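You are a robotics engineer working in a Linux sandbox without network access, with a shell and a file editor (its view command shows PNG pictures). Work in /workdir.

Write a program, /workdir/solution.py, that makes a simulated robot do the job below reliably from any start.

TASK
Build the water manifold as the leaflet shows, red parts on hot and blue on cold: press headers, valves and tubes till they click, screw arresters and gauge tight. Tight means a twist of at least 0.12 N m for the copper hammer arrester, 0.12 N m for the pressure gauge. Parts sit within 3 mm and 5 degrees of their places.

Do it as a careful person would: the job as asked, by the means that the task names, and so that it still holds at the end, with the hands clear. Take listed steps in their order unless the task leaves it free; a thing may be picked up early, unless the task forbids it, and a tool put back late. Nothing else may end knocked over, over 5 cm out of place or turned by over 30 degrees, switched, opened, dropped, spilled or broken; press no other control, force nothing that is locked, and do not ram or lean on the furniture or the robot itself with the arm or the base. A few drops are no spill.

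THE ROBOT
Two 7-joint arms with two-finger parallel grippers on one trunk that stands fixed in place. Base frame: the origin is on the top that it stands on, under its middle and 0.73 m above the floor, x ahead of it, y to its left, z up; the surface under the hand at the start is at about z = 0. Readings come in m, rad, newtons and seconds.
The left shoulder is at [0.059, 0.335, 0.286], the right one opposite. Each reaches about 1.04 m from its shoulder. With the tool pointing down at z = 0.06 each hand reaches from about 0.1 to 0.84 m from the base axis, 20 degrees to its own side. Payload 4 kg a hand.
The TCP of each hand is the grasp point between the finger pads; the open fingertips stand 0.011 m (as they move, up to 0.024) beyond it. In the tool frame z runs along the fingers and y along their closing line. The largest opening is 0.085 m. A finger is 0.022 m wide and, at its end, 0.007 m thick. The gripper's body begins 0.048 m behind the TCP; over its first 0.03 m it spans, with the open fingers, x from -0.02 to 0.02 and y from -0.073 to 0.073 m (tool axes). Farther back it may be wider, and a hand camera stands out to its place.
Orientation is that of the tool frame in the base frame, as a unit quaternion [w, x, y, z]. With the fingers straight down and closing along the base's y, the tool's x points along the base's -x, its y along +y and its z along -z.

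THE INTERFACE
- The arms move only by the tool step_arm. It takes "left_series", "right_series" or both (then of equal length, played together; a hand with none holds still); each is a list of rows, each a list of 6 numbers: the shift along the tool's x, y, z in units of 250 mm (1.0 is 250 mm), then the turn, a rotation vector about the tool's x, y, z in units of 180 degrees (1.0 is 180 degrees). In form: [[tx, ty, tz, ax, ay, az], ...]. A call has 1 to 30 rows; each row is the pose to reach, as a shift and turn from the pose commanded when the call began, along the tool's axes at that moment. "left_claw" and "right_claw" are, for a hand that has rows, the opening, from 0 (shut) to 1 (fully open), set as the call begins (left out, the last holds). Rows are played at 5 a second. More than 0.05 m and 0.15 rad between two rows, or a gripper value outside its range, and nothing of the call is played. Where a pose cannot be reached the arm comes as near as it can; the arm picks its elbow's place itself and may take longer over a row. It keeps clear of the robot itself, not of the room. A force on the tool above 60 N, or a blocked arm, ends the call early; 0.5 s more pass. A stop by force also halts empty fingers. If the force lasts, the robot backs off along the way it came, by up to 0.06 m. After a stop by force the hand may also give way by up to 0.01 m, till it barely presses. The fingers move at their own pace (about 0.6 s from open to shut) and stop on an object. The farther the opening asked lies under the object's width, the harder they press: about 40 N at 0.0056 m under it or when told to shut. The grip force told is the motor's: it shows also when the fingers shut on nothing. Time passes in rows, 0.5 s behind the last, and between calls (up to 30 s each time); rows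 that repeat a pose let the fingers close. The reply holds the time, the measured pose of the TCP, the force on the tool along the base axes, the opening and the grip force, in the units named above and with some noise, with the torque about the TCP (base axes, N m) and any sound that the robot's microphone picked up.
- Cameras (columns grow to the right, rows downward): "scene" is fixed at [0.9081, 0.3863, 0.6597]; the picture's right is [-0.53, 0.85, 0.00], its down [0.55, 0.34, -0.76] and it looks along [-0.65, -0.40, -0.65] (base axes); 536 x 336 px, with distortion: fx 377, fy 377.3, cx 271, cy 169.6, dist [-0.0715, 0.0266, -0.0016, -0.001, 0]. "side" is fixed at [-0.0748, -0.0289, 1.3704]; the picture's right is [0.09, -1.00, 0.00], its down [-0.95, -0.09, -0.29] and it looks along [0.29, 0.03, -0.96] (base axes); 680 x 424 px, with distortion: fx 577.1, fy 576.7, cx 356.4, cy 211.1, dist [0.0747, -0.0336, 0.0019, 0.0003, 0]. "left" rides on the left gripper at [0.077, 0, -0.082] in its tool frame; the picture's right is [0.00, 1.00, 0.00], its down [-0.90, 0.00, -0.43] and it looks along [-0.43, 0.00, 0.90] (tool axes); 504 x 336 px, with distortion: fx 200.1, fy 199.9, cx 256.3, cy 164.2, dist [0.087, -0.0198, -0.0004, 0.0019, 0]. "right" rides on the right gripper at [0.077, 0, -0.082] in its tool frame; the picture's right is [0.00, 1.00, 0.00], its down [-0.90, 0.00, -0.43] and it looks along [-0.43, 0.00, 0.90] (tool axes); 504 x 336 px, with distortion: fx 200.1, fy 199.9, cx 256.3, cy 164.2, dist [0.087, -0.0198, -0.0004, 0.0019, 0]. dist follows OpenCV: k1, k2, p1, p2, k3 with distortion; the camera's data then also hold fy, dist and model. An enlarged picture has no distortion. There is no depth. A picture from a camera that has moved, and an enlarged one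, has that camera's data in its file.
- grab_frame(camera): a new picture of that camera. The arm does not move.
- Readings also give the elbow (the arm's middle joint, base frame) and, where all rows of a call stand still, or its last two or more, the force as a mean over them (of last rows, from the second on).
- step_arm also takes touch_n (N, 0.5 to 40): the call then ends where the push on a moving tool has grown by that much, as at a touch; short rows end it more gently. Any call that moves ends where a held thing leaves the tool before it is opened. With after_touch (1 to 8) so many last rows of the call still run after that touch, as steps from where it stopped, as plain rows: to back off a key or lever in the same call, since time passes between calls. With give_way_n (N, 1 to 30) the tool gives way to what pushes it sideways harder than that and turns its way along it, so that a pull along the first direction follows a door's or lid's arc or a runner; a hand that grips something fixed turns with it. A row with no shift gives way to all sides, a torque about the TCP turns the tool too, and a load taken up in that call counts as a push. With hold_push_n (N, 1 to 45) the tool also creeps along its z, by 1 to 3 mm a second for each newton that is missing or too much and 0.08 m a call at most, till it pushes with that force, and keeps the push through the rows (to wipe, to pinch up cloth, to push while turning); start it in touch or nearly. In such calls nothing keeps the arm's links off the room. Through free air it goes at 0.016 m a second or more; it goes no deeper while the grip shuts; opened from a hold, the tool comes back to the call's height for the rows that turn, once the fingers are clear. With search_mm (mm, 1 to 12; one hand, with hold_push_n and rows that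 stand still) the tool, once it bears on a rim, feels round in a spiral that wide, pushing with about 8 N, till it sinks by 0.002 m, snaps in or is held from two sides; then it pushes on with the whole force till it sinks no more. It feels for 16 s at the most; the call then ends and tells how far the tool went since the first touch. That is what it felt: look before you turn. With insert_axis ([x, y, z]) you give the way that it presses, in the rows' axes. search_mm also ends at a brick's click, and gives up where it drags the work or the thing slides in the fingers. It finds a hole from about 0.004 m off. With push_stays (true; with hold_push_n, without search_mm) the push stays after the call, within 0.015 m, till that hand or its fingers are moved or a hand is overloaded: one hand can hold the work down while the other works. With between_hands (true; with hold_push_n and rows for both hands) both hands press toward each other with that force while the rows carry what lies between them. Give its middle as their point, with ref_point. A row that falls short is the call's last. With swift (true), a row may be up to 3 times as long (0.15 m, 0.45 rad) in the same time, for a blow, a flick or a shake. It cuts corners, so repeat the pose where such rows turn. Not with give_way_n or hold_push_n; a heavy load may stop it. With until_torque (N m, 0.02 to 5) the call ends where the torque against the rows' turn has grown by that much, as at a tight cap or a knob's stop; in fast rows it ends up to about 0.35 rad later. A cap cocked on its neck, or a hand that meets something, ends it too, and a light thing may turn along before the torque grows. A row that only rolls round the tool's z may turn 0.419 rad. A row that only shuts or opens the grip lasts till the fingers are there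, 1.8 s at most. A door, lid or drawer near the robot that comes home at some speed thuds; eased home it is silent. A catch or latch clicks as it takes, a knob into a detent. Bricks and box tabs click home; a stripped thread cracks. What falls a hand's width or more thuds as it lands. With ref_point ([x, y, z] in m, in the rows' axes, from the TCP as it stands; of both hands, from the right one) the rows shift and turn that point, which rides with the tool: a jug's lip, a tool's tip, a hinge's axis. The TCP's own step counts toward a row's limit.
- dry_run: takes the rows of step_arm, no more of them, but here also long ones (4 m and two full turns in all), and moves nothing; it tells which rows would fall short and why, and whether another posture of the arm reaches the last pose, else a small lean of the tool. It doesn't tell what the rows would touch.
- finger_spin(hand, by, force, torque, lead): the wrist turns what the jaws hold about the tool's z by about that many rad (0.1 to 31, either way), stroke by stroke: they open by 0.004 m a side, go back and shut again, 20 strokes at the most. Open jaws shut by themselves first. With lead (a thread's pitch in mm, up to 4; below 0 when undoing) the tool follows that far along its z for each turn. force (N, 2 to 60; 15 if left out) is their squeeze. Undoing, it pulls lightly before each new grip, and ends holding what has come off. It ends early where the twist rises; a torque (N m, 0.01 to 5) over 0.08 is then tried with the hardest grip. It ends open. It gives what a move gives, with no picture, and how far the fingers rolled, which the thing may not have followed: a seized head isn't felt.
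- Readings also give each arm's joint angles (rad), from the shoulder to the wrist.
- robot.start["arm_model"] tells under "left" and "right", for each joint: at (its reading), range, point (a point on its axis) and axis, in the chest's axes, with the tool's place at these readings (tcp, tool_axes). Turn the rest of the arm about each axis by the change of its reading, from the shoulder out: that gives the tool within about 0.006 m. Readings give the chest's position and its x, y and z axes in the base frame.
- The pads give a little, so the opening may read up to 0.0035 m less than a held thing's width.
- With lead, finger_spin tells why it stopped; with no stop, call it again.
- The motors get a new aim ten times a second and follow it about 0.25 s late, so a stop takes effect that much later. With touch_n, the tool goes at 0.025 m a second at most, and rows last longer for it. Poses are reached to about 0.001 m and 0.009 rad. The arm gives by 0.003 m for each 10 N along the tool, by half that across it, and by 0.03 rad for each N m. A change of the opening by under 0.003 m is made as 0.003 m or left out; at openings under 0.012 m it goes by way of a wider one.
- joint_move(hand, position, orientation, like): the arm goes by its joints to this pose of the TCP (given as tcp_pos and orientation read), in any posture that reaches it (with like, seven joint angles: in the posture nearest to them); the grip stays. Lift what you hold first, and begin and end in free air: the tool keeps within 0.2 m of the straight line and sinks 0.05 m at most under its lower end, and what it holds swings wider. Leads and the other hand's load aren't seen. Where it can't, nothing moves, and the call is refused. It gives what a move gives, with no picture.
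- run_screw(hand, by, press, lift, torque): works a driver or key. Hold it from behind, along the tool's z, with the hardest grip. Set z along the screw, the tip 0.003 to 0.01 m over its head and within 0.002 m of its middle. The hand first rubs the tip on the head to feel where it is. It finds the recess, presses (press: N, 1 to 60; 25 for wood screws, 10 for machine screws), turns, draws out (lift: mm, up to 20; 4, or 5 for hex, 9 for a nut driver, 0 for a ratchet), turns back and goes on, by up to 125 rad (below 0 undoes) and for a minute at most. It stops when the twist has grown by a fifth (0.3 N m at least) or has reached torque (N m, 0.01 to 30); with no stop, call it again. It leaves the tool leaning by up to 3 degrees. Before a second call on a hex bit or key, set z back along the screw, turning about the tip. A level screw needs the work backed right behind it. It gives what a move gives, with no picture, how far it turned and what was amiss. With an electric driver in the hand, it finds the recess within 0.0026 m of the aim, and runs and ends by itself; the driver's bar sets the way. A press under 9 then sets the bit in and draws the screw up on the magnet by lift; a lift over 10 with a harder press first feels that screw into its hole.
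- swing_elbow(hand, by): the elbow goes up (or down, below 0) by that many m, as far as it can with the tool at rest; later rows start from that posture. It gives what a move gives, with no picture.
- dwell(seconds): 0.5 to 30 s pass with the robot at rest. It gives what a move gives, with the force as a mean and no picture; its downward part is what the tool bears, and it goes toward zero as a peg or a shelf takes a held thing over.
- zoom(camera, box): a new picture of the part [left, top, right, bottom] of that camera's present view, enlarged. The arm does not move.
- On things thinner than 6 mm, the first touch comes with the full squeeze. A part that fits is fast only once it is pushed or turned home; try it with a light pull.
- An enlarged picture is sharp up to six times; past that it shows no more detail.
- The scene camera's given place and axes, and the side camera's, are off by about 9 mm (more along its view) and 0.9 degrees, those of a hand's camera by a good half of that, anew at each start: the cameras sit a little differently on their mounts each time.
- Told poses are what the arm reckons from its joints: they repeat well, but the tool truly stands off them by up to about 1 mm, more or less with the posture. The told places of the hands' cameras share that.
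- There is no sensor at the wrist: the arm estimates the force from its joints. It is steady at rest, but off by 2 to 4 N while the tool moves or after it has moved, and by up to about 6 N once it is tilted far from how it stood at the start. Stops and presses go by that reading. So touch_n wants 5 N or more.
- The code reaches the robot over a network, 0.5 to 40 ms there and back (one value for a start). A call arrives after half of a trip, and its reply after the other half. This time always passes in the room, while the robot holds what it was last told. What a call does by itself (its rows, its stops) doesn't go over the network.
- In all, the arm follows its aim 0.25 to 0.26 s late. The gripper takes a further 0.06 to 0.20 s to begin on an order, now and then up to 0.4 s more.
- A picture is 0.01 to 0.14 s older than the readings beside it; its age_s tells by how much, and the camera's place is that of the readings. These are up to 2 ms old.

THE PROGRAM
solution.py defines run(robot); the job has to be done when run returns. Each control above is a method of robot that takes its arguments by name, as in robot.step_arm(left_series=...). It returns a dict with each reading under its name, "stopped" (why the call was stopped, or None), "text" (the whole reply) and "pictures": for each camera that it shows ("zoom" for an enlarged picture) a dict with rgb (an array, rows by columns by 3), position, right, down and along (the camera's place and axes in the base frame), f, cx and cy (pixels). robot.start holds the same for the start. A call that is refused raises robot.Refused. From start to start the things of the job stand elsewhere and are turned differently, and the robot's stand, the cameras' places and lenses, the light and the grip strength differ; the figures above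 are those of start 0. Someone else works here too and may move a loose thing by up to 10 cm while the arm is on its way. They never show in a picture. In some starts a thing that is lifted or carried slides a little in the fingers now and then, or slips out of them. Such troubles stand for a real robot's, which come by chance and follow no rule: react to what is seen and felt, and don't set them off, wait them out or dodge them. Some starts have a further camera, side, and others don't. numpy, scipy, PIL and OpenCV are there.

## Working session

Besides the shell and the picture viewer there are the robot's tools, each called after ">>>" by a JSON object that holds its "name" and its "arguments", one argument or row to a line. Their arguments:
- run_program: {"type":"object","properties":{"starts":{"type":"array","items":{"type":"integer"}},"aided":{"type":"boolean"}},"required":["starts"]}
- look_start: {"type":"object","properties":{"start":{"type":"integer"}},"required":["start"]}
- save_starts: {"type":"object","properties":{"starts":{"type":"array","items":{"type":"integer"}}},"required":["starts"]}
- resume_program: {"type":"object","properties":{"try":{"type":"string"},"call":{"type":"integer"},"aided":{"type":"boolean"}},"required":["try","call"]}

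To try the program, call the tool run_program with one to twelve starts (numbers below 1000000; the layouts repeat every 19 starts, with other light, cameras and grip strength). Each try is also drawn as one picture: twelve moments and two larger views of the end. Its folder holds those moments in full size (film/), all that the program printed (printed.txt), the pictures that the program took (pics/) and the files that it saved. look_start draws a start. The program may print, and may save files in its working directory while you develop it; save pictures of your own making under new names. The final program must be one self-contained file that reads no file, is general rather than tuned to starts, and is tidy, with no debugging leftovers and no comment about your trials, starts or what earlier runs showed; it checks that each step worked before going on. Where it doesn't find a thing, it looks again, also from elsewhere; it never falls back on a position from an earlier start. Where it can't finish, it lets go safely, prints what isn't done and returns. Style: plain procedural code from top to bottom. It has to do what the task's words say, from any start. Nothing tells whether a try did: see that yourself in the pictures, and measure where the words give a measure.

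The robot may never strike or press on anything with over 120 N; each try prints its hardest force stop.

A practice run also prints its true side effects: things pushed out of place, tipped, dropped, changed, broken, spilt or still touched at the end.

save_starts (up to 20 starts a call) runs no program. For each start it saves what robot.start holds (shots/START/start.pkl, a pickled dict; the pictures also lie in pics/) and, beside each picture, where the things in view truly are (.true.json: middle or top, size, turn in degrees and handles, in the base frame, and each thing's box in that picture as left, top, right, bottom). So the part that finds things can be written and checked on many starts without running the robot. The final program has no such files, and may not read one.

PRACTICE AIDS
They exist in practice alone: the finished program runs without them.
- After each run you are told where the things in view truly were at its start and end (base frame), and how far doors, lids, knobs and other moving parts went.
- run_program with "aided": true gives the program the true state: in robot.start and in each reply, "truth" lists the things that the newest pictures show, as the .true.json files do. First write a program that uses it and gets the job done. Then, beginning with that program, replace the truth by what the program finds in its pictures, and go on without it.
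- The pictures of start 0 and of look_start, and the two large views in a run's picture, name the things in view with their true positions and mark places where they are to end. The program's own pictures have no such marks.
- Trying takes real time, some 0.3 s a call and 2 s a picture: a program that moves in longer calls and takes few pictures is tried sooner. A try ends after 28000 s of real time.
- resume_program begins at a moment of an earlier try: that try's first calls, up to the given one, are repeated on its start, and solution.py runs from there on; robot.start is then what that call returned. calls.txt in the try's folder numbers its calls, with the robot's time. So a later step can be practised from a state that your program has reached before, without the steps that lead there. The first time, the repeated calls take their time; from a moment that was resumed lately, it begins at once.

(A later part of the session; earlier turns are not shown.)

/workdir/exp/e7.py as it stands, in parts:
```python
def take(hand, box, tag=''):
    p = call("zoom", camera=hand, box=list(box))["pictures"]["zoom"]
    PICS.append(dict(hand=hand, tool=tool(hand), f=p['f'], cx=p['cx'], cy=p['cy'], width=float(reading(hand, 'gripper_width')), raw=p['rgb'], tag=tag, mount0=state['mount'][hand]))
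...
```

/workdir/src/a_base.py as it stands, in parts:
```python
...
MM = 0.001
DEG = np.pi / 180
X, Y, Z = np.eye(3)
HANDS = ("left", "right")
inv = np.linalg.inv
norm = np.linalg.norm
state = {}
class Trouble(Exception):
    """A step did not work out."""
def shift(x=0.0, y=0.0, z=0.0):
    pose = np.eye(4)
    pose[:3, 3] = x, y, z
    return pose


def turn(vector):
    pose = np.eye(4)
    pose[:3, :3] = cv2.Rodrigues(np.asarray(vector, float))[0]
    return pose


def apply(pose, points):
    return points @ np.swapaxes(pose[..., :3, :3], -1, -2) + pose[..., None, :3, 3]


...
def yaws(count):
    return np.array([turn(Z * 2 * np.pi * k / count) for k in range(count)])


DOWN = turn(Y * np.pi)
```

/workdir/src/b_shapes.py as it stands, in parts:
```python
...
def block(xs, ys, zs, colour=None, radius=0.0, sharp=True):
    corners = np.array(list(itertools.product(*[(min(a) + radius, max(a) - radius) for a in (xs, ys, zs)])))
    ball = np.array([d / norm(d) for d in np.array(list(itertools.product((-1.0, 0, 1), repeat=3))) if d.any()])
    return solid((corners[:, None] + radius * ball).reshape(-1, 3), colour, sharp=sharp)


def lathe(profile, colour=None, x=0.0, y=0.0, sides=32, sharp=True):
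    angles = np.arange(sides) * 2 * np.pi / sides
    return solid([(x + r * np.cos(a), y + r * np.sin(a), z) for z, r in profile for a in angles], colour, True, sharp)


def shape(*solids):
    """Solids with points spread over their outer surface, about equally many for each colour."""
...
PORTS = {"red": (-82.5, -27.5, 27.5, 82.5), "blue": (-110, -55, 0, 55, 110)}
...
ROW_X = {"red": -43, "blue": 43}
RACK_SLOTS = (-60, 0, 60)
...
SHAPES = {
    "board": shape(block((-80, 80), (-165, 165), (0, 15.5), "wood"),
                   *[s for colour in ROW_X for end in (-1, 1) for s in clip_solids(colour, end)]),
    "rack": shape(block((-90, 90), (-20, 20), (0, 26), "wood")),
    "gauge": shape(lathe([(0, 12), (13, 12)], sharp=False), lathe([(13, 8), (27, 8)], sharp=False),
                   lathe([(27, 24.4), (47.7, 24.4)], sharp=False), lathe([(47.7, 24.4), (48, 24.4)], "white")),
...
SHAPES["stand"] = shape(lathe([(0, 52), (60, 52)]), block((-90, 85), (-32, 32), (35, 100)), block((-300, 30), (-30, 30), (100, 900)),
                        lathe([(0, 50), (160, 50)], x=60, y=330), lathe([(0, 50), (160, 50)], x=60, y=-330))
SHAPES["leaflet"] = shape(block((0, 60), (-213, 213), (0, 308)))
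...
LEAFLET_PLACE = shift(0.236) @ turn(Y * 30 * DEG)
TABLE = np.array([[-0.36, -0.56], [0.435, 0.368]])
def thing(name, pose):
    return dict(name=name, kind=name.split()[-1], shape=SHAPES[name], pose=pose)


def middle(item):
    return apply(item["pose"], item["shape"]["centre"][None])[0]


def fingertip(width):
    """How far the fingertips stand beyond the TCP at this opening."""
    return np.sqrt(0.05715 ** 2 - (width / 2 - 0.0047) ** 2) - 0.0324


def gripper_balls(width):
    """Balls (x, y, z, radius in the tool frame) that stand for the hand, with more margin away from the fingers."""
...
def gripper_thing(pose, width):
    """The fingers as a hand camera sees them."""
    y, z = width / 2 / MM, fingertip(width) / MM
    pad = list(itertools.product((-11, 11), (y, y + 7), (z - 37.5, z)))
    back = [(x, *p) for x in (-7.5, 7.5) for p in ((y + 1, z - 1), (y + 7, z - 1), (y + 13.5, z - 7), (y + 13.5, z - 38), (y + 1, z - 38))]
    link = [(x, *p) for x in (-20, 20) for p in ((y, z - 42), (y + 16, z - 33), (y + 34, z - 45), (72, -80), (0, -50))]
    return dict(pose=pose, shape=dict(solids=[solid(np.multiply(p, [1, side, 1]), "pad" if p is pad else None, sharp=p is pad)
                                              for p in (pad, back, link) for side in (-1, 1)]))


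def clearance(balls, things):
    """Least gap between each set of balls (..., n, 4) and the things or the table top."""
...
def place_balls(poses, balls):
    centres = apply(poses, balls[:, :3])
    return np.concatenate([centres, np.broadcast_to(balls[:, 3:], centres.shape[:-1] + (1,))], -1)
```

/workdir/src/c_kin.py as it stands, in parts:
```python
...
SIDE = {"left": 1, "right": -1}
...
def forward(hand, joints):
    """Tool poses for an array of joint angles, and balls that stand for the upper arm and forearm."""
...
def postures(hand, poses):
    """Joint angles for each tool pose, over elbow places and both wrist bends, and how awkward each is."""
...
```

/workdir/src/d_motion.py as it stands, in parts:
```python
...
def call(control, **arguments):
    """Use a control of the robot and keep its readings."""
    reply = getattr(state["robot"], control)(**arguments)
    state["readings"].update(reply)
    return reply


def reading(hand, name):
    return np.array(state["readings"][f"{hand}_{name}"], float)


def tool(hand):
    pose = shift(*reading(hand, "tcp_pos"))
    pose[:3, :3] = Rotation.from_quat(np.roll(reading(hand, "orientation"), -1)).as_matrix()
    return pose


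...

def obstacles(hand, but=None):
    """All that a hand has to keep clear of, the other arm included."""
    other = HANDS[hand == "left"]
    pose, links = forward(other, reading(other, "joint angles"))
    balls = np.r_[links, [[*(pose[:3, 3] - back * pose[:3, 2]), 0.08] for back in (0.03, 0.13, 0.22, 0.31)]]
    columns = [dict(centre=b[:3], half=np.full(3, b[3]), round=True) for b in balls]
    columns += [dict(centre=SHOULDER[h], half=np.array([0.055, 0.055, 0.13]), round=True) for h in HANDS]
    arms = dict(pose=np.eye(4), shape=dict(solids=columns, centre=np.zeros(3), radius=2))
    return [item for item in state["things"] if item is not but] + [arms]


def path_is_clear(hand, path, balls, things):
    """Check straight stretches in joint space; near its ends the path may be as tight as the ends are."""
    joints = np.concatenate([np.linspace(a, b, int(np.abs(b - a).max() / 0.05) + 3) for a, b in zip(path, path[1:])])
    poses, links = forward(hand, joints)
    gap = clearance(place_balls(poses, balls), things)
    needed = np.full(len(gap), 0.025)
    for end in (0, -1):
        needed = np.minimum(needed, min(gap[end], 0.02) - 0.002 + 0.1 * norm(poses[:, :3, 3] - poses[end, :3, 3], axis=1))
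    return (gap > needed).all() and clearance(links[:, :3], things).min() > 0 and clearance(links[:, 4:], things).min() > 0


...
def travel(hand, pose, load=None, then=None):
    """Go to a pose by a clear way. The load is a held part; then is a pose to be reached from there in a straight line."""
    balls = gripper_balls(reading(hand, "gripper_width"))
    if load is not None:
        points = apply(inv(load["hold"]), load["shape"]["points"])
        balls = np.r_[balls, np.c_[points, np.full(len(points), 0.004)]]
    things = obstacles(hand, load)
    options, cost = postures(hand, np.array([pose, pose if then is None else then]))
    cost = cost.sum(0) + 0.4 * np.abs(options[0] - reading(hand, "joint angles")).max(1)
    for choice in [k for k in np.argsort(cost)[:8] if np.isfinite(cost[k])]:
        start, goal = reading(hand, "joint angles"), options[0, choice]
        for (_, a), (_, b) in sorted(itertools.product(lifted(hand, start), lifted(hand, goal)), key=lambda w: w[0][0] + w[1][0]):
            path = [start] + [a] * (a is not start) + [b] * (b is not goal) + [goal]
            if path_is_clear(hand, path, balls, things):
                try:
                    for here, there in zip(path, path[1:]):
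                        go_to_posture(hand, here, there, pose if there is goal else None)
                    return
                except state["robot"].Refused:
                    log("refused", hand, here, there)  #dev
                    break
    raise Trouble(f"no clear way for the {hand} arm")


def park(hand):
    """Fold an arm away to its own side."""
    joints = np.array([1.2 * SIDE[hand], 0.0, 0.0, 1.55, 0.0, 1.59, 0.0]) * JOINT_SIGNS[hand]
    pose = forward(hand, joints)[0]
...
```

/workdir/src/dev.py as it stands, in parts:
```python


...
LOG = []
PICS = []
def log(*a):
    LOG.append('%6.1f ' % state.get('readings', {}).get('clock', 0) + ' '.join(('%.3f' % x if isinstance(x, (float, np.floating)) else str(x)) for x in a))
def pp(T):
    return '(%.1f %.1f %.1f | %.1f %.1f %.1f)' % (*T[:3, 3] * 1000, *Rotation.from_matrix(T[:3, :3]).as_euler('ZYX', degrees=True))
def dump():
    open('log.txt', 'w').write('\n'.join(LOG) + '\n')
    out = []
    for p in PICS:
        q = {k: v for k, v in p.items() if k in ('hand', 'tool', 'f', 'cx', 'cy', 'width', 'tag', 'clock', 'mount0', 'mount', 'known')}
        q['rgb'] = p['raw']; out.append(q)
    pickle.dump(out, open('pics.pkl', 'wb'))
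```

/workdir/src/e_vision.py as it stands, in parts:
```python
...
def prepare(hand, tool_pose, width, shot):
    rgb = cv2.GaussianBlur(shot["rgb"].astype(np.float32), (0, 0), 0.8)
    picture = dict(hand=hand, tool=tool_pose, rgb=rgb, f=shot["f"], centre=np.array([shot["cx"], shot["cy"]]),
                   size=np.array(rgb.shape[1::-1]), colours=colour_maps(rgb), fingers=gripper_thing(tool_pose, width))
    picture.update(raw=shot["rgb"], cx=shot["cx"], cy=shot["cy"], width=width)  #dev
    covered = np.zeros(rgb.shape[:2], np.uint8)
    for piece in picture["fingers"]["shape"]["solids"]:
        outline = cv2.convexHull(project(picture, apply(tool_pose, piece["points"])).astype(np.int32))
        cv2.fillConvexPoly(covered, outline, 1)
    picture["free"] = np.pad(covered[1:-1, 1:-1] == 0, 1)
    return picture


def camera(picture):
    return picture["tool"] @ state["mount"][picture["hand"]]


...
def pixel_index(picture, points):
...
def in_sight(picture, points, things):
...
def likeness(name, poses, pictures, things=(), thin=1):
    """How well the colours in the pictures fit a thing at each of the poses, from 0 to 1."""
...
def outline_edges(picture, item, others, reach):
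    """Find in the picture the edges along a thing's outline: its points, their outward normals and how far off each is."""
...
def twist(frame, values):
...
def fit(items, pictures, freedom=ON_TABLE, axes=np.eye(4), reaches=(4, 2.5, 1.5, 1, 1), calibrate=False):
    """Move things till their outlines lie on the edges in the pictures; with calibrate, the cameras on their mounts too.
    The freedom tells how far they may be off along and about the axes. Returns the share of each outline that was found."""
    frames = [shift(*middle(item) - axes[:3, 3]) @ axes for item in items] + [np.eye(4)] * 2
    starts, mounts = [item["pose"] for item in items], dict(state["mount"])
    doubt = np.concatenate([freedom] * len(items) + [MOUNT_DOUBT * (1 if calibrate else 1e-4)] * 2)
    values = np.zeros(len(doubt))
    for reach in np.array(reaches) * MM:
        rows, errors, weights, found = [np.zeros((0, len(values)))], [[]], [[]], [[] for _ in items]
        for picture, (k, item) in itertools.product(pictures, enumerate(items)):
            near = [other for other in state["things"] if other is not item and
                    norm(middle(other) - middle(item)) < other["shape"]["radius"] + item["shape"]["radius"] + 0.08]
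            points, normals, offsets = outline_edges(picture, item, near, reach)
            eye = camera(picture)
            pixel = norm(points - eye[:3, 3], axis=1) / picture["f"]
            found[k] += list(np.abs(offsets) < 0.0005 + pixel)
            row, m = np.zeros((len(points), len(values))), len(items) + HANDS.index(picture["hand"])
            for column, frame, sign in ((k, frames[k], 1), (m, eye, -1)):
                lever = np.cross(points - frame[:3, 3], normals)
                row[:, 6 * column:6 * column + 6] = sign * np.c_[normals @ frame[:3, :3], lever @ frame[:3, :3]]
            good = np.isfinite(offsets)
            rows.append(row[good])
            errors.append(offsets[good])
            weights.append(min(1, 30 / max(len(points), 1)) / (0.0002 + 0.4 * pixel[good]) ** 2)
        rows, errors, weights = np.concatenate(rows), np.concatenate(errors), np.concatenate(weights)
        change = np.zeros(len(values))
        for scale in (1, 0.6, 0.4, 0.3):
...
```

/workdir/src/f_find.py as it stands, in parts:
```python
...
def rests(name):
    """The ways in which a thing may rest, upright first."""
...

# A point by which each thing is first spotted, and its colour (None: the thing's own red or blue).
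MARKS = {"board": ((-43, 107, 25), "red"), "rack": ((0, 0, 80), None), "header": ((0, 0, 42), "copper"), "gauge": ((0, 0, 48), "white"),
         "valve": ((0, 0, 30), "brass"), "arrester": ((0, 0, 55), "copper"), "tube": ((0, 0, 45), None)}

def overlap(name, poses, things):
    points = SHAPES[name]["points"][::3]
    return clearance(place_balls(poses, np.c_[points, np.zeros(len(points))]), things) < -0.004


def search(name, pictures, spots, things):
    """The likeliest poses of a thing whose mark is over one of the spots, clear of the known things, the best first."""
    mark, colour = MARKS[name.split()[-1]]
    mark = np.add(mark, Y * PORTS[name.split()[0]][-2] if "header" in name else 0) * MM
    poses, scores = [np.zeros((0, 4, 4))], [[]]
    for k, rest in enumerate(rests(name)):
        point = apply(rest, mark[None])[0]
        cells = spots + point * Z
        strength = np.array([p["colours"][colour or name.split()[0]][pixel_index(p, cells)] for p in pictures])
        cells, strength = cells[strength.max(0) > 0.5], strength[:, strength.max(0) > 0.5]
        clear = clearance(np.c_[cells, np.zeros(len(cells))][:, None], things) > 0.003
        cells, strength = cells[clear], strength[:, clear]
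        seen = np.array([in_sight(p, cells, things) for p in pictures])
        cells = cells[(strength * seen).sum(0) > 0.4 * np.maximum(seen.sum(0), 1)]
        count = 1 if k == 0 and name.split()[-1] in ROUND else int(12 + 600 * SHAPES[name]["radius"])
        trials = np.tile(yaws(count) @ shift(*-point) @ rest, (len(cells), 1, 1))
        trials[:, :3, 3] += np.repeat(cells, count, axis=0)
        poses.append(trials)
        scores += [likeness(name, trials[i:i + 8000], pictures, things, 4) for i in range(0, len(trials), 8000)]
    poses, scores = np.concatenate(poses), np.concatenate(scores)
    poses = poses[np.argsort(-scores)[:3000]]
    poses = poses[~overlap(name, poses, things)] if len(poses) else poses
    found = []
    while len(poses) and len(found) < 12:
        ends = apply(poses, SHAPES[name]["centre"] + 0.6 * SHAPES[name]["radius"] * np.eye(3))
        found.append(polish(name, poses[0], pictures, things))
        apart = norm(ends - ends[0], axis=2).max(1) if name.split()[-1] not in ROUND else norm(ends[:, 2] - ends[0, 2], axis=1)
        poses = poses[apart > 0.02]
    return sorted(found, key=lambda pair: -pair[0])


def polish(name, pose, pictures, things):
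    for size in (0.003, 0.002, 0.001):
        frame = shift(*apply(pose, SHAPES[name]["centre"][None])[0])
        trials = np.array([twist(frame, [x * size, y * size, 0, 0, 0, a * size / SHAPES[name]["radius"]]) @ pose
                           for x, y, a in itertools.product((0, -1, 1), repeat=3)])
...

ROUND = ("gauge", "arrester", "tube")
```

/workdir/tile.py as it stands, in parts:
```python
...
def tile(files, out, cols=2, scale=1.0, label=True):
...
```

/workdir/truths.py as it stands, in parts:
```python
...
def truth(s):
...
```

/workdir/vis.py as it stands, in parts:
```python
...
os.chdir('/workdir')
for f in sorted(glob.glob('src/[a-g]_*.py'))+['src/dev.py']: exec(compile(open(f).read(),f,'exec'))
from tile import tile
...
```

View /workdir/tmp/a.png

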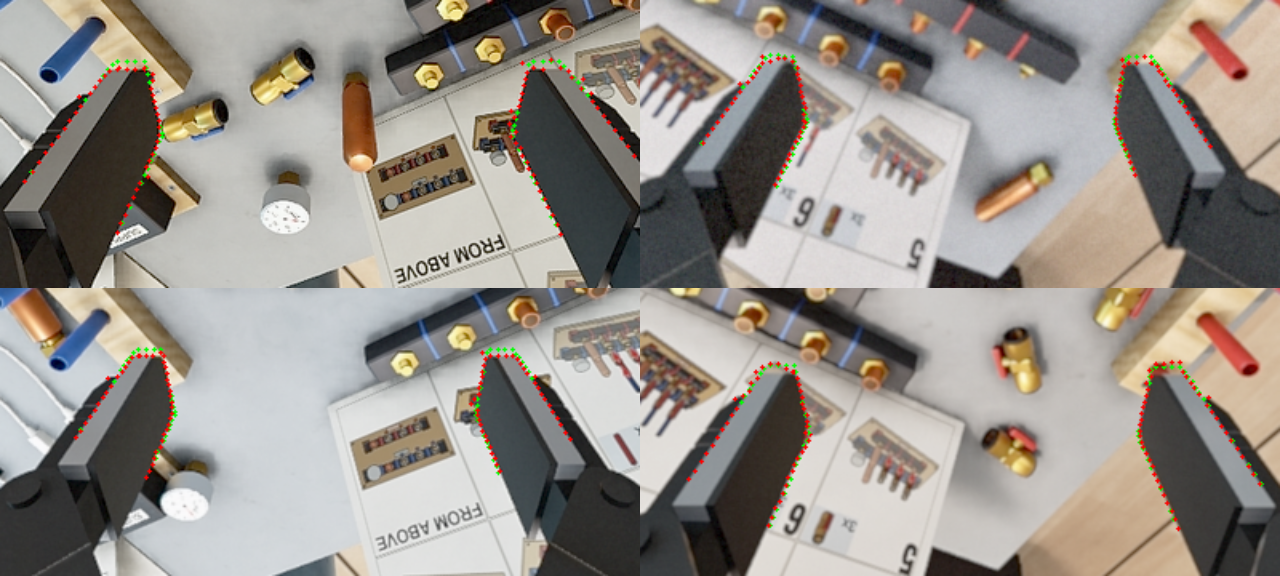

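```bash
cd /workdir; python - <<'E'
s=open('src/b_shapes.py').read()
s=s.replace('''lathe([(0, 50), (160, 50)], x=60, y=330), lathe([(0, 50), (160, 50)], x=60, y=-330))''','''*[lathe([(z0, r), (z1, r)], x=60, y=y) for y in (-330, 330) for z0, z1, r in ((0, 170, 49), (170, 370, 62))])''')
s=s.replace("(z - 37.5, z)))","(z - 37.5, z - 0.7)))")
open('src/b_shapes.py','w').write(s)

s=open('src/d_motion.py').read()
a=s.index('def obstacles'); b=s.index('def path_is_clear')
s=s[:a]+'''def others(part):
    return [item for item in state["things"] if item is not part and not item.get("lost")]


def other_arm(hand):
    other = HANDS[hand == "left"]
    pose, links = forward(other, reading(other, "joint angles"))
    balls = np.r_[links, [[*(pose[:3, 3] - back * pose[:3, 2]), 0.08] for back in (0.03, 0.13, 0.22, 0.31)]]
    columns = [dict(centre=ball[:3], half=np.full(3, ball[3]), round=True) for ball in balls]
    return dict(pose=np.eye(4), shape=dict(solids=columns, centre=np.zeros(3), radius=2))


'''+s[b:]
s=s.replace("things = obstacles(hand, load)","things = others(load) + [other_arm(hand)]")
s=s.replace('''    state["readings"].update(reply)
''','''    state["readings"].update(reply)
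    state["clicks"] += "snap" in str(reply.get("heard")) or "click" in str(reply.get("heard"))
    trace(control, arguments, reply)  #dev
''')
open('src/d_motion.py','w').write(s)

s=open('src/e_vision.py').read()
s=s.replace('''        for picture, (k, item) in itertools.product(pictures, enumerate(items)):
            near = [other for other in state["things"] if other is not item and
                    norm(middle(other) - middle(item)) < other["shape"]["radius"] + item["shape"]["radius"] + 0.08]
            points, normals, offsets = outline_edges(picture, item, near, reach)
''','''        pairs = [(picture, k, item) for picture in pictures for k, item in enumerate(items)]
        for picture, k, item in pairs + [(picture, None, picture["fingers"]) for picture in pictures if calibrate]:
            near = [other for other in others(item) if k is not None and
                    norm(middle(other) - middle(item)) < other["shape"]["radius"] + item["shape"]["radius"] + 0.08]
            points, normals, offsets = outline_edges(picture, item, near, reach if k is not None else min(reach, 0.004))
''')
s=s.replace('''            found[k] += list(np.abs(offsets) < 0.0005 + pixel)
''','')
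s=s.replace('''            for column, frame, sign in ((k, frames[k], 1), (m, eye, -1)):
''','''            moved = [(m, eye, -1)]
            if k is not None:
                moved.append((k, frames[k], 1))
                found[k] += list(np.abs(offsets) < 0.0005 + pixel)
            for column, frame, sign in moved:
''')
s=s.replace('for item in items] + [np.eye(4)] * 2','for item in items]')
s=s.replace('    picture.update(raw=shot["rgb"], cx=shot["cx"], cy=shot["cy"], width=width)  #dev','    picture.update(raw=shot["rgb"], cx=shot["cx"], cy=shot["cy"], width=width)  #dev')
s=s.replace('''def camera(picture):''','''def take(hand, box):
    shot = call("zoom", camera=hand, box=[int(v) for v in box])["pictures"]["zoom"]
    keep(hand, shot)  #dev
    return prepare(hand, tool(hand), float(reading(hand, "gripper_width")), shot)


def take_of(hand, points):
    """An enlarged picture that holds the points."""
    lens = state["robot"].start["pictures"][hand]
    local = apply(inv(tool(hand) @ state["mount"][hand]), points)
    flat = np.clip(local[:, :2] / np.maximum(local[:, 2:], 0.02), -1.3, 1.3)
    square = (flat ** 2).sum(1, keepdims=True)
    pixels = flat * (1 + lens["dist"][0] * square + lens["dist"][1] * square ** 2) * lens["f"] + [lens["cx"], lens["cy"]]
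    size = np.array(lens["rgb"].shape[1::-1])
    half = size / 2 * np.clip(((np.ptp(pixels, axis=0) + 30) / size).max(), 0.2, 1)
    centre = np.clip((pixels.max(0) + pixels.min(0)) / 2, half, size - half)
    return take(hand, np.r_[centre - half, centre + half].round())


def camera(picture):''')
open('src/e_vision.py','w').write(s)

s=open('src/f_find.py').read()
a=s.index('def overlap'); 
s=s[:a]+'''def overlap(name, poses, things):
    points = np.r_[SHAPES[name]["points"][::4], [piece["centre"] for piece in SHAPES[name]["solids"]]]
    return clearance(place_balls(poses, np.c_[points, np.zeros(len(points))]), things) < -0.004


def marked_spots(name, height, pictures, spots, things):
    """The places at this height over the spots where the pictures agree on the colour of a thing's mark."""
    cells = spots + height * Z
    strength = np.array([p["colours"][MARKS[name.split()[-1]][1] or name.split()[0]][pixel_index(p, cells)] for p in pictures])
    keep = np.flatnonzero((strength * [p["free"][pixel_index(p, cells)] for p in pictures]).max(0) > 0.5)
    keep = keep[clearance(np.c_[cells[keep], np.zeros(len(keep))][:, None], things) > 0.003]
    seen = np.array([in_sight(p, cells[keep], things) for p in pictures])
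    agreed = (strength[:, keep] * seen).sum(0) / (seen.sum(0) + 0.3)
    return cells[keep[np.argsort(-agreed)[:min((agreed > 0.35).sum(), 1500)]]]


def search(name, pictures, spots, things):
    """The likeliest poses of a thing whose mark is over one of the spots, clear of the known things, the best first."""
    model, kind = SHAPES[name], name.split()[-1]
    mark = np.add(MARKS[kind][0], Y * PORTS[name.split()[0]][-2] if kind == "header" else 0) * MM
    poses = []
    for k, rest in enumerate(rests(name)):
        point = apply(rest, mark[None])[0]
        cells = marked_spots(name, point[2], pictures, spots, things)
        count = 1 if k == 0 and kind in ROUND else int(12 + 600 * model["radius"])
        poses.append(np.tile(yaws(count) @ shift(*-point) @ rest, (len(cells), 1, 1)))
        poses[-1][:, :3, 3] += np.repeat(cells, count, axis=0)
    poses = np.concatenate(poses)
    for thin, count in ((15, 5000), (3, 2000)):
        scores = [likeness(name, poses[i:i + 20000], pictures, things, thin) for i in range(0, len(poses), 20000)]
        poses = poses[np.argsort(-np.concatenate(scores + [[]]))[:count]]
    poses = poses[~overlap(name, poses, things)]
    found = []
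    while len(poses) and len(found) < 10:
        found.append(polish(name, poses[0], pictures, things))
        ends = apply(poses, model["centre"] + 0.6 * model["radius"] * (Z[None] if kind in ROUND else np.eye(3)))
        poses = poses[norm(ends - ends[0], axis=2).max(1) > 0.02]
    return sorted(found, key=lambda pair: -pair[0])


def polish(name, pose, pictures, things):
    for size in (0.003, 0.002, 0.001):
        frame = shift(*apply(pose, SHAPES[name]["centre"][None])[0])
        trials = np.array([twist(frame, [x * size, y * size, 0, 0, 0, a * size / SHAPES[name]["radius"]]) @ pose
                           for x, y, a in itertools.product((0, -1, 1), repeat=3)])
        scores = likeness(name, trials, pictures, things)
        pose = trials[scores.argmax()]
    return scores.max(), pose


def detect(name, count, pictures, spots):
    """Up to so many new things of this name, each borne out by both its colours and its outline."""
    rated = []
    for score, pose in search(name, pictures, spots, others(None))[:count + 5]:
        if score > 0.4:
            item = thing(name, pose)
            rated.append((score * fit([item], pictures, reaches=(4, 2, 1))[0], item))
    found = []
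    for rating, item in sorted(rated, key=lambda pair: -pair[0]):
        if len(found) < count and rating > 0.33 and not overlap(name, item["pose"][None], others(None) + found)[0]:
            found.append(item)
            log("found", name, rating, pp(item["pose"]))  #dev
    return found


def grid(low, high, spacing=0.005):
    return np.array([(x, y, 0.0) for x in np.arange(low[0], high[0], spacing) for y in np.arange(low[1], high[1], spacing)])


def table_spots(spacing=0.005):
    """Points on the bare table top round the board."""
    spots = apply(state["board"]["pose"], grid(*TABLE, spacing))
    fixed = [item for item in state["things"] if not item.get("loose")]
    return spots[clearance(np.c_[spots + 0.012 * Z, np.zeros(len(spots))][:, None], fixed) > 0]


def view(hand, point, distance, used):
    """Look at a point from above, facing otherwise than in the used poses. Returns the pictures, none if it can't be done."""
    turns = np.concatenate([yaws(18) @ turn(Y * pitch * DEG) @ DOWN for pitch in (0, -15, -30)])
    eyes = turns @ state["mount"][hand]
    poses = turns.copy()
    poses[:, :3, 3] = point - distance * eyes[:, :3, :3] @ [0, -0.26, 0.966] - eyes[:, :3, 3]
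    joints, cost = postures(hand, poses)
    cost = (cost + 0.3 * np.abs(joints - reading(hand, "joint angles")).max(-1)).min(1) + 8 * (1 + poses[:, 2, 2])
    cost += sum(np.maximum(poses[:, :3, 0] @ pose[:3, 0], 0) for pose in used)
    cost[clearance(place_balls(poses, gripper_balls(0.085)), others(None)) < 0.035] = np.inf
    if cost.min() > 8:
        return []
    try:
        park(HANDS[hand == "left"])
        travel(hand, poses[cost.argmin()])
    except Trouble:
        return []
    used.append(poses[cost.argmin()])
    return [take(hand, (0, 0, 290, 193)), take(hand, (214, 0, 504, 193))]


def find_board():
    """Look for the board from high up, keeping above all that may stand on the table."""
    unknown = dict(pose=np.eye(4), shape=shape(block((150, 900), (-900, 900), (0, 280))))
    pictures = []
    for hand, y in (("left", 0.05), ("left", 0.4), ("left", 0.22), ("right", -0.2), ("left", 0.65), ("right", -0.5)):
        state["things"].append(unknown)
        pictures += view(hand, np.array([0.3, y, 0]), 0.5, [p["tool"] for p in pictures])
        state["things"].pop()
        for score, pose in search("board", pictures, grid((0.05, -0.7), (0.65, 0.9)), others(None))[:1] if pictures else ():
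            board = thing("board", pose)
            log("board", score, pp(pose))  #dev
            if score > 0.7 and fit([board], pictures, reaches=(12, 8, 5, 3))[0] > 0.3:
                return board
    raise Trouble("the board was not found")


def look_round(distance, places):
    """Pictures of places round the board (x, y in its frame), each by the hand on that side, else by the other."""
    pictures, left_over = [], []
    for hand in HANDS:
        used = []
        for x, y in left_over + [(x, y * SIDE[hand]) for x, y in places]:
            more = view(hand, apply(state["board"]["pose"], np.array([[x, y, 0]]))[0], distance, used)
            left_over = left_over + [(x, y)] * (not more and hand == "left")
            pictures += more
        pictures.append(take(hand, (60, 130, 444, 336)))
    return pictures


def survey():
    """Find all the things, and from the same pictures how the hand cameras sit on their mounts."""
    state["board"] = board = find_board()
    state["things"] += [board, thing("leaflet", board["pose"] @ LEAFLET_PLACE), thing("neighbours", board["pose"])]
    unknown = dict(pose=board["pose"], shape=shape(block((-300, 400), (-500, 400), (0, 105))))
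    wanted = {"red rack": 1, "blue rack": 1, "arrester": 2, "blue header": 1, "red header": 1, "red valve": 3, "blue valve": 3, "gauge": 1}
    pictures, found = [], [board]
    for distance, places in ((0.36, ((0, 0.05), (0.2, 0.28), (-0.18, 0.3), (-0.12, 0.1), (0.12, 0.1))),
                             (0.3, ((0.26, 0.35), (0.17, 0.15), (0, 0.38), (-0.25, 0.38), (-0.22, 0.15)))):
        state["things"].append(unknown)
        pictures += look_round(distance, places)
        state["things"].pop()
        fit(found, pictures, reaches=(12, 8, 5, 3, 2, 1.5), calibrate=True)
        for name in wanted:
            for item in detect(name, wanted[name], pictures, table_spots()):
                item["loose"] = item["kind"] != "rack"
                state["things"].append(item)
                found.append(item)
                wanted[name] -= 1
        shares = fit(found, pictures, reaches=(2.5, 1.5, 1), calibrate=True)
        log("survey", np.round(shares, 2), pp(board["pose"]), [pp(state["mount"][h]) for h in HANDS], wanted)  #dev
        if not any(wanted.values()):
            break
    for rack in [item for item in found if item["kind"] == "rack"]:
        rack["shape"] = SHAPES["rack"]
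        state["things"] += [dict(thing(rack["name"].replace("rack", "tube"), rack["pose"] @ shift(x * MM, 0, 0.006)), loose=True)
                            for x in RACK_SLOTS]
'''
s=s.replace("# A point by which","ROUND = (\"gauge\", \"arrester\", \"tube\")\n# A point by which")
s=s.replace("shares = fit(found, pictures, reaches=(2.5","shares = fit(found, pictures, reaches=(2.5")
open('src/f_find.py','w').write(s)

s=open('src/dev.py').read()
a=s.index('def dump')
s=s[:a]+'''def keep(hand, shot):
    PICS.append(dict(hand=hand, tool=tool(hand), f=shot['f'], cx=shot['cx'], cy=shot['cy'], width=float(reading(hand, 'gripper_width')), tag='', mount=state['mount'][hand].copy(), clock=state['readings']['clock'],
                     known=[(t['name'], t['pose'].copy(), t.get('hold')) for t in state['things'] if 'name' in t and not t.get('lost')], rgb=shot['rgb']))
TRACE = []
def trace(control, a, r):
    h = a.get('hand') or a.get('camera') or ('left' if 'left_series' in a else 'right')
    if control == 'zoom':
        TRACE.append('%4d zoom pic %d' % (len(TRACE) + 1, len(PICS))); return
    opts = {k: (round(v, 3) if isinstance(v, float) else v) for k, v in a.items() if not isinstance(v, list) and k != 'hand'}
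    extra = [l for l in r['text'].split('\\n') if not l.startswith(('left_', 'right_', 'chest', 'clock', 'left joints', 'right joints', 'stops so far', 'stopped', 'truth'))]
    TRACE.append('%4d %6.1f %s %s %s %s F%s w%.1f %s %s' % (len(TRACE) + 1, r['clock'], control[:6], h[0], opts or '', pp(tool(h)), r[h + '_contact_force'], r[h + '_gripper_width'] * 1000, (r['stopped'] or '')[:110], ' '.join(extra)[:250]))
def dump():
    open('log.txt', 'w').write('\\n'.join(LOG) + '\\n')
    open('trace.txt', 'w').write('\\n'.join(TRACE) + '\\n')
    pickle.dump(PICS, open('pics.pkl', 'wb'))
'''
s=s.replace("LOG.append('%6.1f ' %","LOG.append('%4d ' % len(TRACE) + '%6.1f ' %")
open('src/dev.py','w').write(s)
E
cat > src/g_plan.py <<'E'


# ---------------------------------------------------------------- choosing a grasp

END_OVER_END = {"valve": shift(z=0.06) @ turn(X * np.pi), "tube": shift(z=0.09) @ turn(X * np.pi)}
SCREWED = ("gauge", "arrester")
# Grasps from above: the point between the pads (mm), the width, the headings of the tool (degrees), and a cost.
TOP_GRASPS = {
    "header": [((0, y, z), 30, (90, 270), abs(y) / 40 + (z - 24) / 8) for y in (0, -12, 12, -25, 25) for z in (24, 30)],
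    "valve": [((0, 0, 44), 25.4, (0, 180), 0), ((6.25, 0, 22), 37.9, (90, 270), 0.5)],
    "arrester": [((0, 0, 85), 26.9, range(0, 360, 30), 0)],
    "gauge": [((0, 0, 38), 48.8, range(0, 360, 15), 0)],
    "tube": [((0, 0, 75), 16, range(0, 360, 30), 0)],
}
# Where along its axis (mm) a lying part may be taken, the best place first.
SIDE_GRASPS = {"valve": (30,), "arrester": (55, 68, 42, 80), "tube": (45, 60, 30), "gauge": (38,), "header": (48.5,)}


def upright(part):
    return part["pose"][2, 2] > 0.98


def pinch(frame, width, depth):
    """The tool pointing down the frame's z, with the frame's origin that deep between the fingers."""
    return frame @ DOWN @ shift(z=depth - fingertip(width))


def grasps(part):
    """Ways to take a part as it rests: the tool's pose, the width and a cost."""
    kind, pose, ways = part["kind"], part["pose"], []
    if upright(part):
        for (point, width, headings, cost), lean in itertools.product(TOP_GRASPS[kind], (0, -8, 8, -16, 16)):
            ways += [(pinch(pose @ shift(*np.multiply(point, MM)) @ turn(Z * heading * DEG) @ turn(Y * lean * DEG), width * MM, 0.01),
                      width * MM, cost + abs(lean) / 5) for heading in headings]
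        return ways
    axis = pose[:3, 2]
    across = np.cross(Z, axis) / norm(np.cross(Z, axis))
    frame = np.eye(4)
    frame[:3, :3] = np.c_[axis, across, np.cross(axis, across)]
    extent = part["shape"]["corners"] @ pose[:3, :3].T @ across
    places = [(z * MM * axis + (extent.max() + extent.min()) / 2 * across, np.ptp(extent), 0.3 * k) for k, z in enumerate(SIDE_GRASPS[kind])]
    if kind == "header":
        places = [(pose[:3, :3] @ [0, y * MM, SIDE_GRASPS[kind][0] * MM], 0.0158, abs(y) / 30) for y in PORTS[part["name"].split()[0]][-3:-1]]
    floor = apply(pose, part["shape"]["corners"])[:, 2].min()
    for (offset, width, cost), tilt, heading in itertools.product(places, range(-60, 61, 10), (0, 180)):
        point = pose[:3, 3] + offset
        depth = min((point[2] - floor - 0.0025 - 0.011 * np.sin(abs(tilt) * DEG)) / np.cos(tilt * DEG), 0.01)
        if depth > -0.003 and (kind != "header" or tilt > 0):
            ways.append((pinch(shift(*point) @ frame @ turn(Y * tilt * DEG) @ turn(Z * heading * DEG), width, depth), width, cost))
    if kind == "valve":
        ways += [(pinch(shift(*pose[:3, 3] + 0.03 * axis) @ frame @ turn(Z * heading * DEG) @ turn(Y * tilt * DEG), 0.06, 0.008), 0.06, 1)
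                 for heading in (90, 270) for tilt in (0, -20, 20)]
    return ways


def pose_costs(hand, poses, width, things):
    """For each tool pose: what it costs to be there and just above, the posture, and how wide the fingers may open."""
    joints, cost = postures(hand, np.r_[poses, shift(z=0.06) @ poses])
    cost = (cost[:len(poses)] + cost[len(poses):]) / 2
    joints, cost = joints[np.arange(len(poses)), cost.argmin(1)], cost.min(1)
    openings = np.zeros(len(poses))
    some = np.flatnonzero(np.isfinite(cost))
    if len(some):
        shut = clearance(place_balls(poses[some], gripper_balls(width)), things)
        gaps = np.array([np.minimum(shut, clearance(place_balls(poses[some], gripper_balls(width + extra)), things)) for extra in (0.014, 0.007)])
        tight = np.where(gaps > 0.0012, np.maximum(0.006 - gaps, 0) ** 2 / 0.002 ** 2, np.inf) + [[0], [1.2]]
        links = clearance(forward(hand, joints[some])[1][:, [0, 1, 4, 5, 6]], things)
        cost[some] += tight.min(0) + np.where(links > 0.005, 0, np.inf)
        openings[some] = width + np.where(tight.argmin(0), 0.007, 0.014)
    return cost, joints, openings


def plan(part, goals, goal_costs, steepest, hands=HANDS):
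    """The best hand, grasp and goal for moving a part, with the tool no further than so steep from upright at the goal; or None."""
    things, best = others(part), dict(cost=np.inf)
    twins = [np.eye(4)] + [END_OVER_END[part["kind"]]] * (part["kind"] in END_OVER_END)
    ways = [(pose, width, cost, inv(part["pose"] @ twin) @ pose) for pose, width, cost in grasps(part) for twin in twins]
    ways = [way for way in ways if (goals[0] @ way[3])[2, 2] < -np.cos(steepest)]
    for hand, width in itertools.product(hands, sorted({way[1] for way in ways})):
        poses, _, costs, holds = map(np.array, zip(*[way for way in ways if way[1] == width]))
        pick_costs, pick_joints, openings = pose_costs(hand, poses, width, things)
        costs = costs + pick_costs + (2 + poses[:, 2, 2] + (goals[0] @ holds)[:, 2, 2]) ** 2 + 0.7 * (hand != state.get("hand", hand))
        costs += [4 * sum(hand == h and np.abs(hold - old).max() < 0.02 for h, old in part.get("tried", [])) for hold in holds]
        for k in np.argsort(costs)[:16]:
            if costs[k] + goal_costs.min() < best["cost"]:
                place_costs, joints, releases = pose_costs(hand, goals @ holds[k], width, things)
                total = costs[k] + goal_costs + place_costs + 0.2 * np.abs(joints - pick_joints[k]).max(1)
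                if total.min() < best["cost"]:
                    best = dict(cost=total.min(), hand=hand, hold=holds[k], grasp=poses[k], width=width, opening=openings[k],
                                goal=goals[total.argmin()], release=releases[total.argmin()])
    return best if best["cost"] < 25 else None


def plan_mounting(part, target, hands=HANDS):
    goals = target @ yaws(12 if part["kind"] in ROUND else 1)
    return plan(part, goals, np.zeros(len(goals)), (3 if part["kind"] in SCREWED else 20) * DEG, hands)


def free_places(part, rest, target):
    """Poses on free spots of the table that a hand can also reach the part's place on the board from, and their costs."""
    spots = table_spots(0.03)
    ring = np.concatenate([yaws(12)[:, :3, 0] * radius for radius in (0.015, 0.035, 0.06)]) + 0.012 * Z
    spots = spots[clearance(np.concatenate([spots[:, None] + ring, np.zeros((len(spots), len(ring), 1))], 2), others(part)) > 0.004]
    spots = spots[(np.abs(apply(inv(state["board"]["pose"]), spots)[:, :2] - TABLE.mean(0)) < np.ptp(TABLE, axis=0) / 2 - 0.08).all(1)]
    costs = []
    for hand in HANDS:
        down = postures(hand, np.array([shift(*spot + 0.08 * Z) @ DOWN @ turn(Z * np.pi) for spot in spots]))[1].min(1)
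        leaning = [pinch(target @ shift(z=0.06) @ turn(Z * a * DEG) @ turn(Y * 10 * DEG), 0.03, 0) for a in range(0, 360, 45)]
        costs.append(down + postures(hand, np.array(leaning))[1].min())
    costs = np.min(costs, axis=0) + 3 * norm(spots - target[:3, 3], axis=1) + 2 * norm(spots - middle(part), axis=1)
    poses, pose_cost = [], []
    while len(poses) < 5 and np.isfinite(costs.min()):
        spot = spots[costs.argmin()]
        poses.append(shift(*spot) @ yaws(18) @ rest)
        pose_cost += [costs.min()] * 18
        costs = np.where(norm(spots - spot, axis=1) < 0.085, np.inf, costs)
    poses, points = np.concatenate(poses), part["shape"]["points"]
    gap = clearance(place_balls(shift(z=0.01) @ poses, np.c_[points, np.zeros(len(points))]), others(part))
    return poses, np.where(gap > 0.012, pose_cost, np.inf)


def plan_move(part, target):
    """The next move for a part: onto its place, else upright onto a free spot, else as it rests onto a free spot."""
    move_ = plan_mounting(part, target) if upright(part) else None
    if move_ and move_["cost"] < 10:
        return dict(move_, final=True)
    options = [dict(move_, final=True)] if move_ else []
    level = shift(*-middle(part)[:2], -apply(part["pose"], part["shape"]["corners"])[:, 2].min()) @ part["pose"]
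    for rest, steepest, extra in [(np.eye(4), 72, 3 * upright(part))] + [(level, 45, 6)] * (not upright(part)):
        if not options or min(option["cost"] for option in options) > 9:
            move_ = plan(part, *free_places(part, rest, target), steepest * DEG)
            options += [dict(move_, final=False, cost=move_["cost"] + extra)] if move_ else []
    return min(options, key=lambda option: option["cost"], default=None)
E
cat > t4.py <<'E'
exec(open('/workdir/vis.py').read())
def world(s):
    T=truth(s); yb=[t['centre'][1] for t in T if t['name']=='red tube'][0]-0.315
    B=thing('board',shift(0.285,yb)); state['board']=B
    W=[thing('stand',np.eye(4)),B,thing('leaflet',B['pose']@LEAFLET_PLACE),thing('neighbours',B['pose'])]
    for c,y in (('red',0.315),('blue',-0.315)):
        W.append(thing('rack',shift(0.3,yb+y))); W+=[dict(thing(c+' tube',shift(0.3+x/1000,yb+y,0.006)),loose=True) for x in RACK_SLOTS]
    for t in T:
        n=t['name']; c=np.array(t['centre']); a=t['yaw']*DEG
        if 'tube' in n: continue
        if 'header' in n:
            name=('red' if 'hot' in n else 'blue')+' header'
            R=rests(name)[0] if c[2]>0.02 else rests(name)[1]
            pose=turn(Z*(a+np.pi/2))@R
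            if c[2]<0.02 and SIDEFLIP.get(s): pose=turn(Z*(a+np.pi/2))@rests(name)[2]
        elif 'valve' in n:
            name=n.split()[0]+' valve'; pose=rests(name)[1]; h=pose[:3,0]; pose=turn(Z*(a-np.arctan2(h[1],h[0])))@pose
        elif 'gauge' in n: name='gauge'; pose=np.eye(4)
        else: name='arrester'; pose=np.eye(4) if c[2]>0.03 else turn(Z*a)@rests(name)[1]
        it=dict(thing(name,pose),loose=True); m=middle(it); it['pose']=shift(*(c-m)[:2])@pose; W.append(it)
    state['things']=W; return B['pose']
SIDEFLIP={}
def targets(B):
    out=[]
    P=lambda c,k,z: B@shift(ROW_X[c]*MM,PORTS[c][k]*MM,z)@turn(Z*np.pi)
    out.append([(c+' header',B@shift(ROW_X[c]*MM,0,0.018)) for c in('blue','red')])
    out.append([('gauge',P('blue',0,0.052))]); out.append([('arrester',P('blue',1,0.052)),('arrester',P('red',0,0.052))])
    for kind,z in(('valve',0.052),('tube',0.095)):
        for c in('blue','red'): out.append([(c+' '+kind,P(c,k,z)) for k in(-3,-2,-1)])
    return out
if __name__=='__main__':
  print(rests('red valve')[1].round(3))
  for s in map(int,sys.argv[1:]):
    B=world(s); state.pop('hand',None); line=[]; t0=time.time()
    for st in targets(B):
        for name,tg in st:
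            parts=[p for p in state['things'] if p.get('name')==name and p.get('loose')]
            if not parts: line.append('-'); continue
            for p in sorted(parts,key=lambda p:norm(middle(p)-tg[:3,3])):
                txt=''
                for k in range(4):
                    m=plan_move(p,tg)
                    if not m: txt+='NONE'; break
                    txt+='%s%.0f%s'%(m['hand'][0].upper(),m['cost'],'' if m['final'] else '>' if m['goal'][2,2]>0.9 else '~'); p['pose']=m['goal']; state['hand']=m['hand']
                    if m['final']: p['loose']=False; break
                line.append(name[0]+name.split()[-1][0]+':'+txt)
                if not p['loose']: break
    print(s,' '.join(line),'%.0fs'%(time.time()-t0),flush=True)
E
python t4.py 0
```

```text
[[ 0.    -0.     1.    -0.03 ]
 [ 0.956  0.292  0.    -0.   ]
 [-0.292  0.956  0.     0.013]
 [ 0.     0.     0.     1.   ]]Traceback (most recent call last):
  File "/workdir/t4.py", line 42, in <module>
    m=plan_move(p,tg)
  File "src/g_plan.py", line 124, in plan_move
    move_ = plan_mounting(part, target) if upright(part) else None
            ~~~~~~~~~~~~~^^^^^^^^^^^^^^
  File "src/g_plan.py", line 96, in plan_mounting
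    return plan(part, goals, np.zeros(len(goals)), (3 if part["kind"] in SCREWED else 20) * DEG, hands)
  File "src/g_plan.py", line 76, in plan
    twins = [np.eye(4)] + [END_OVER_END[part["kind"]]] * (part["kind"] in END_OVER_END)
                           ~~~~~~~~~~~~^^^^^^^^^^^^^^
KeyError: 'header'
```

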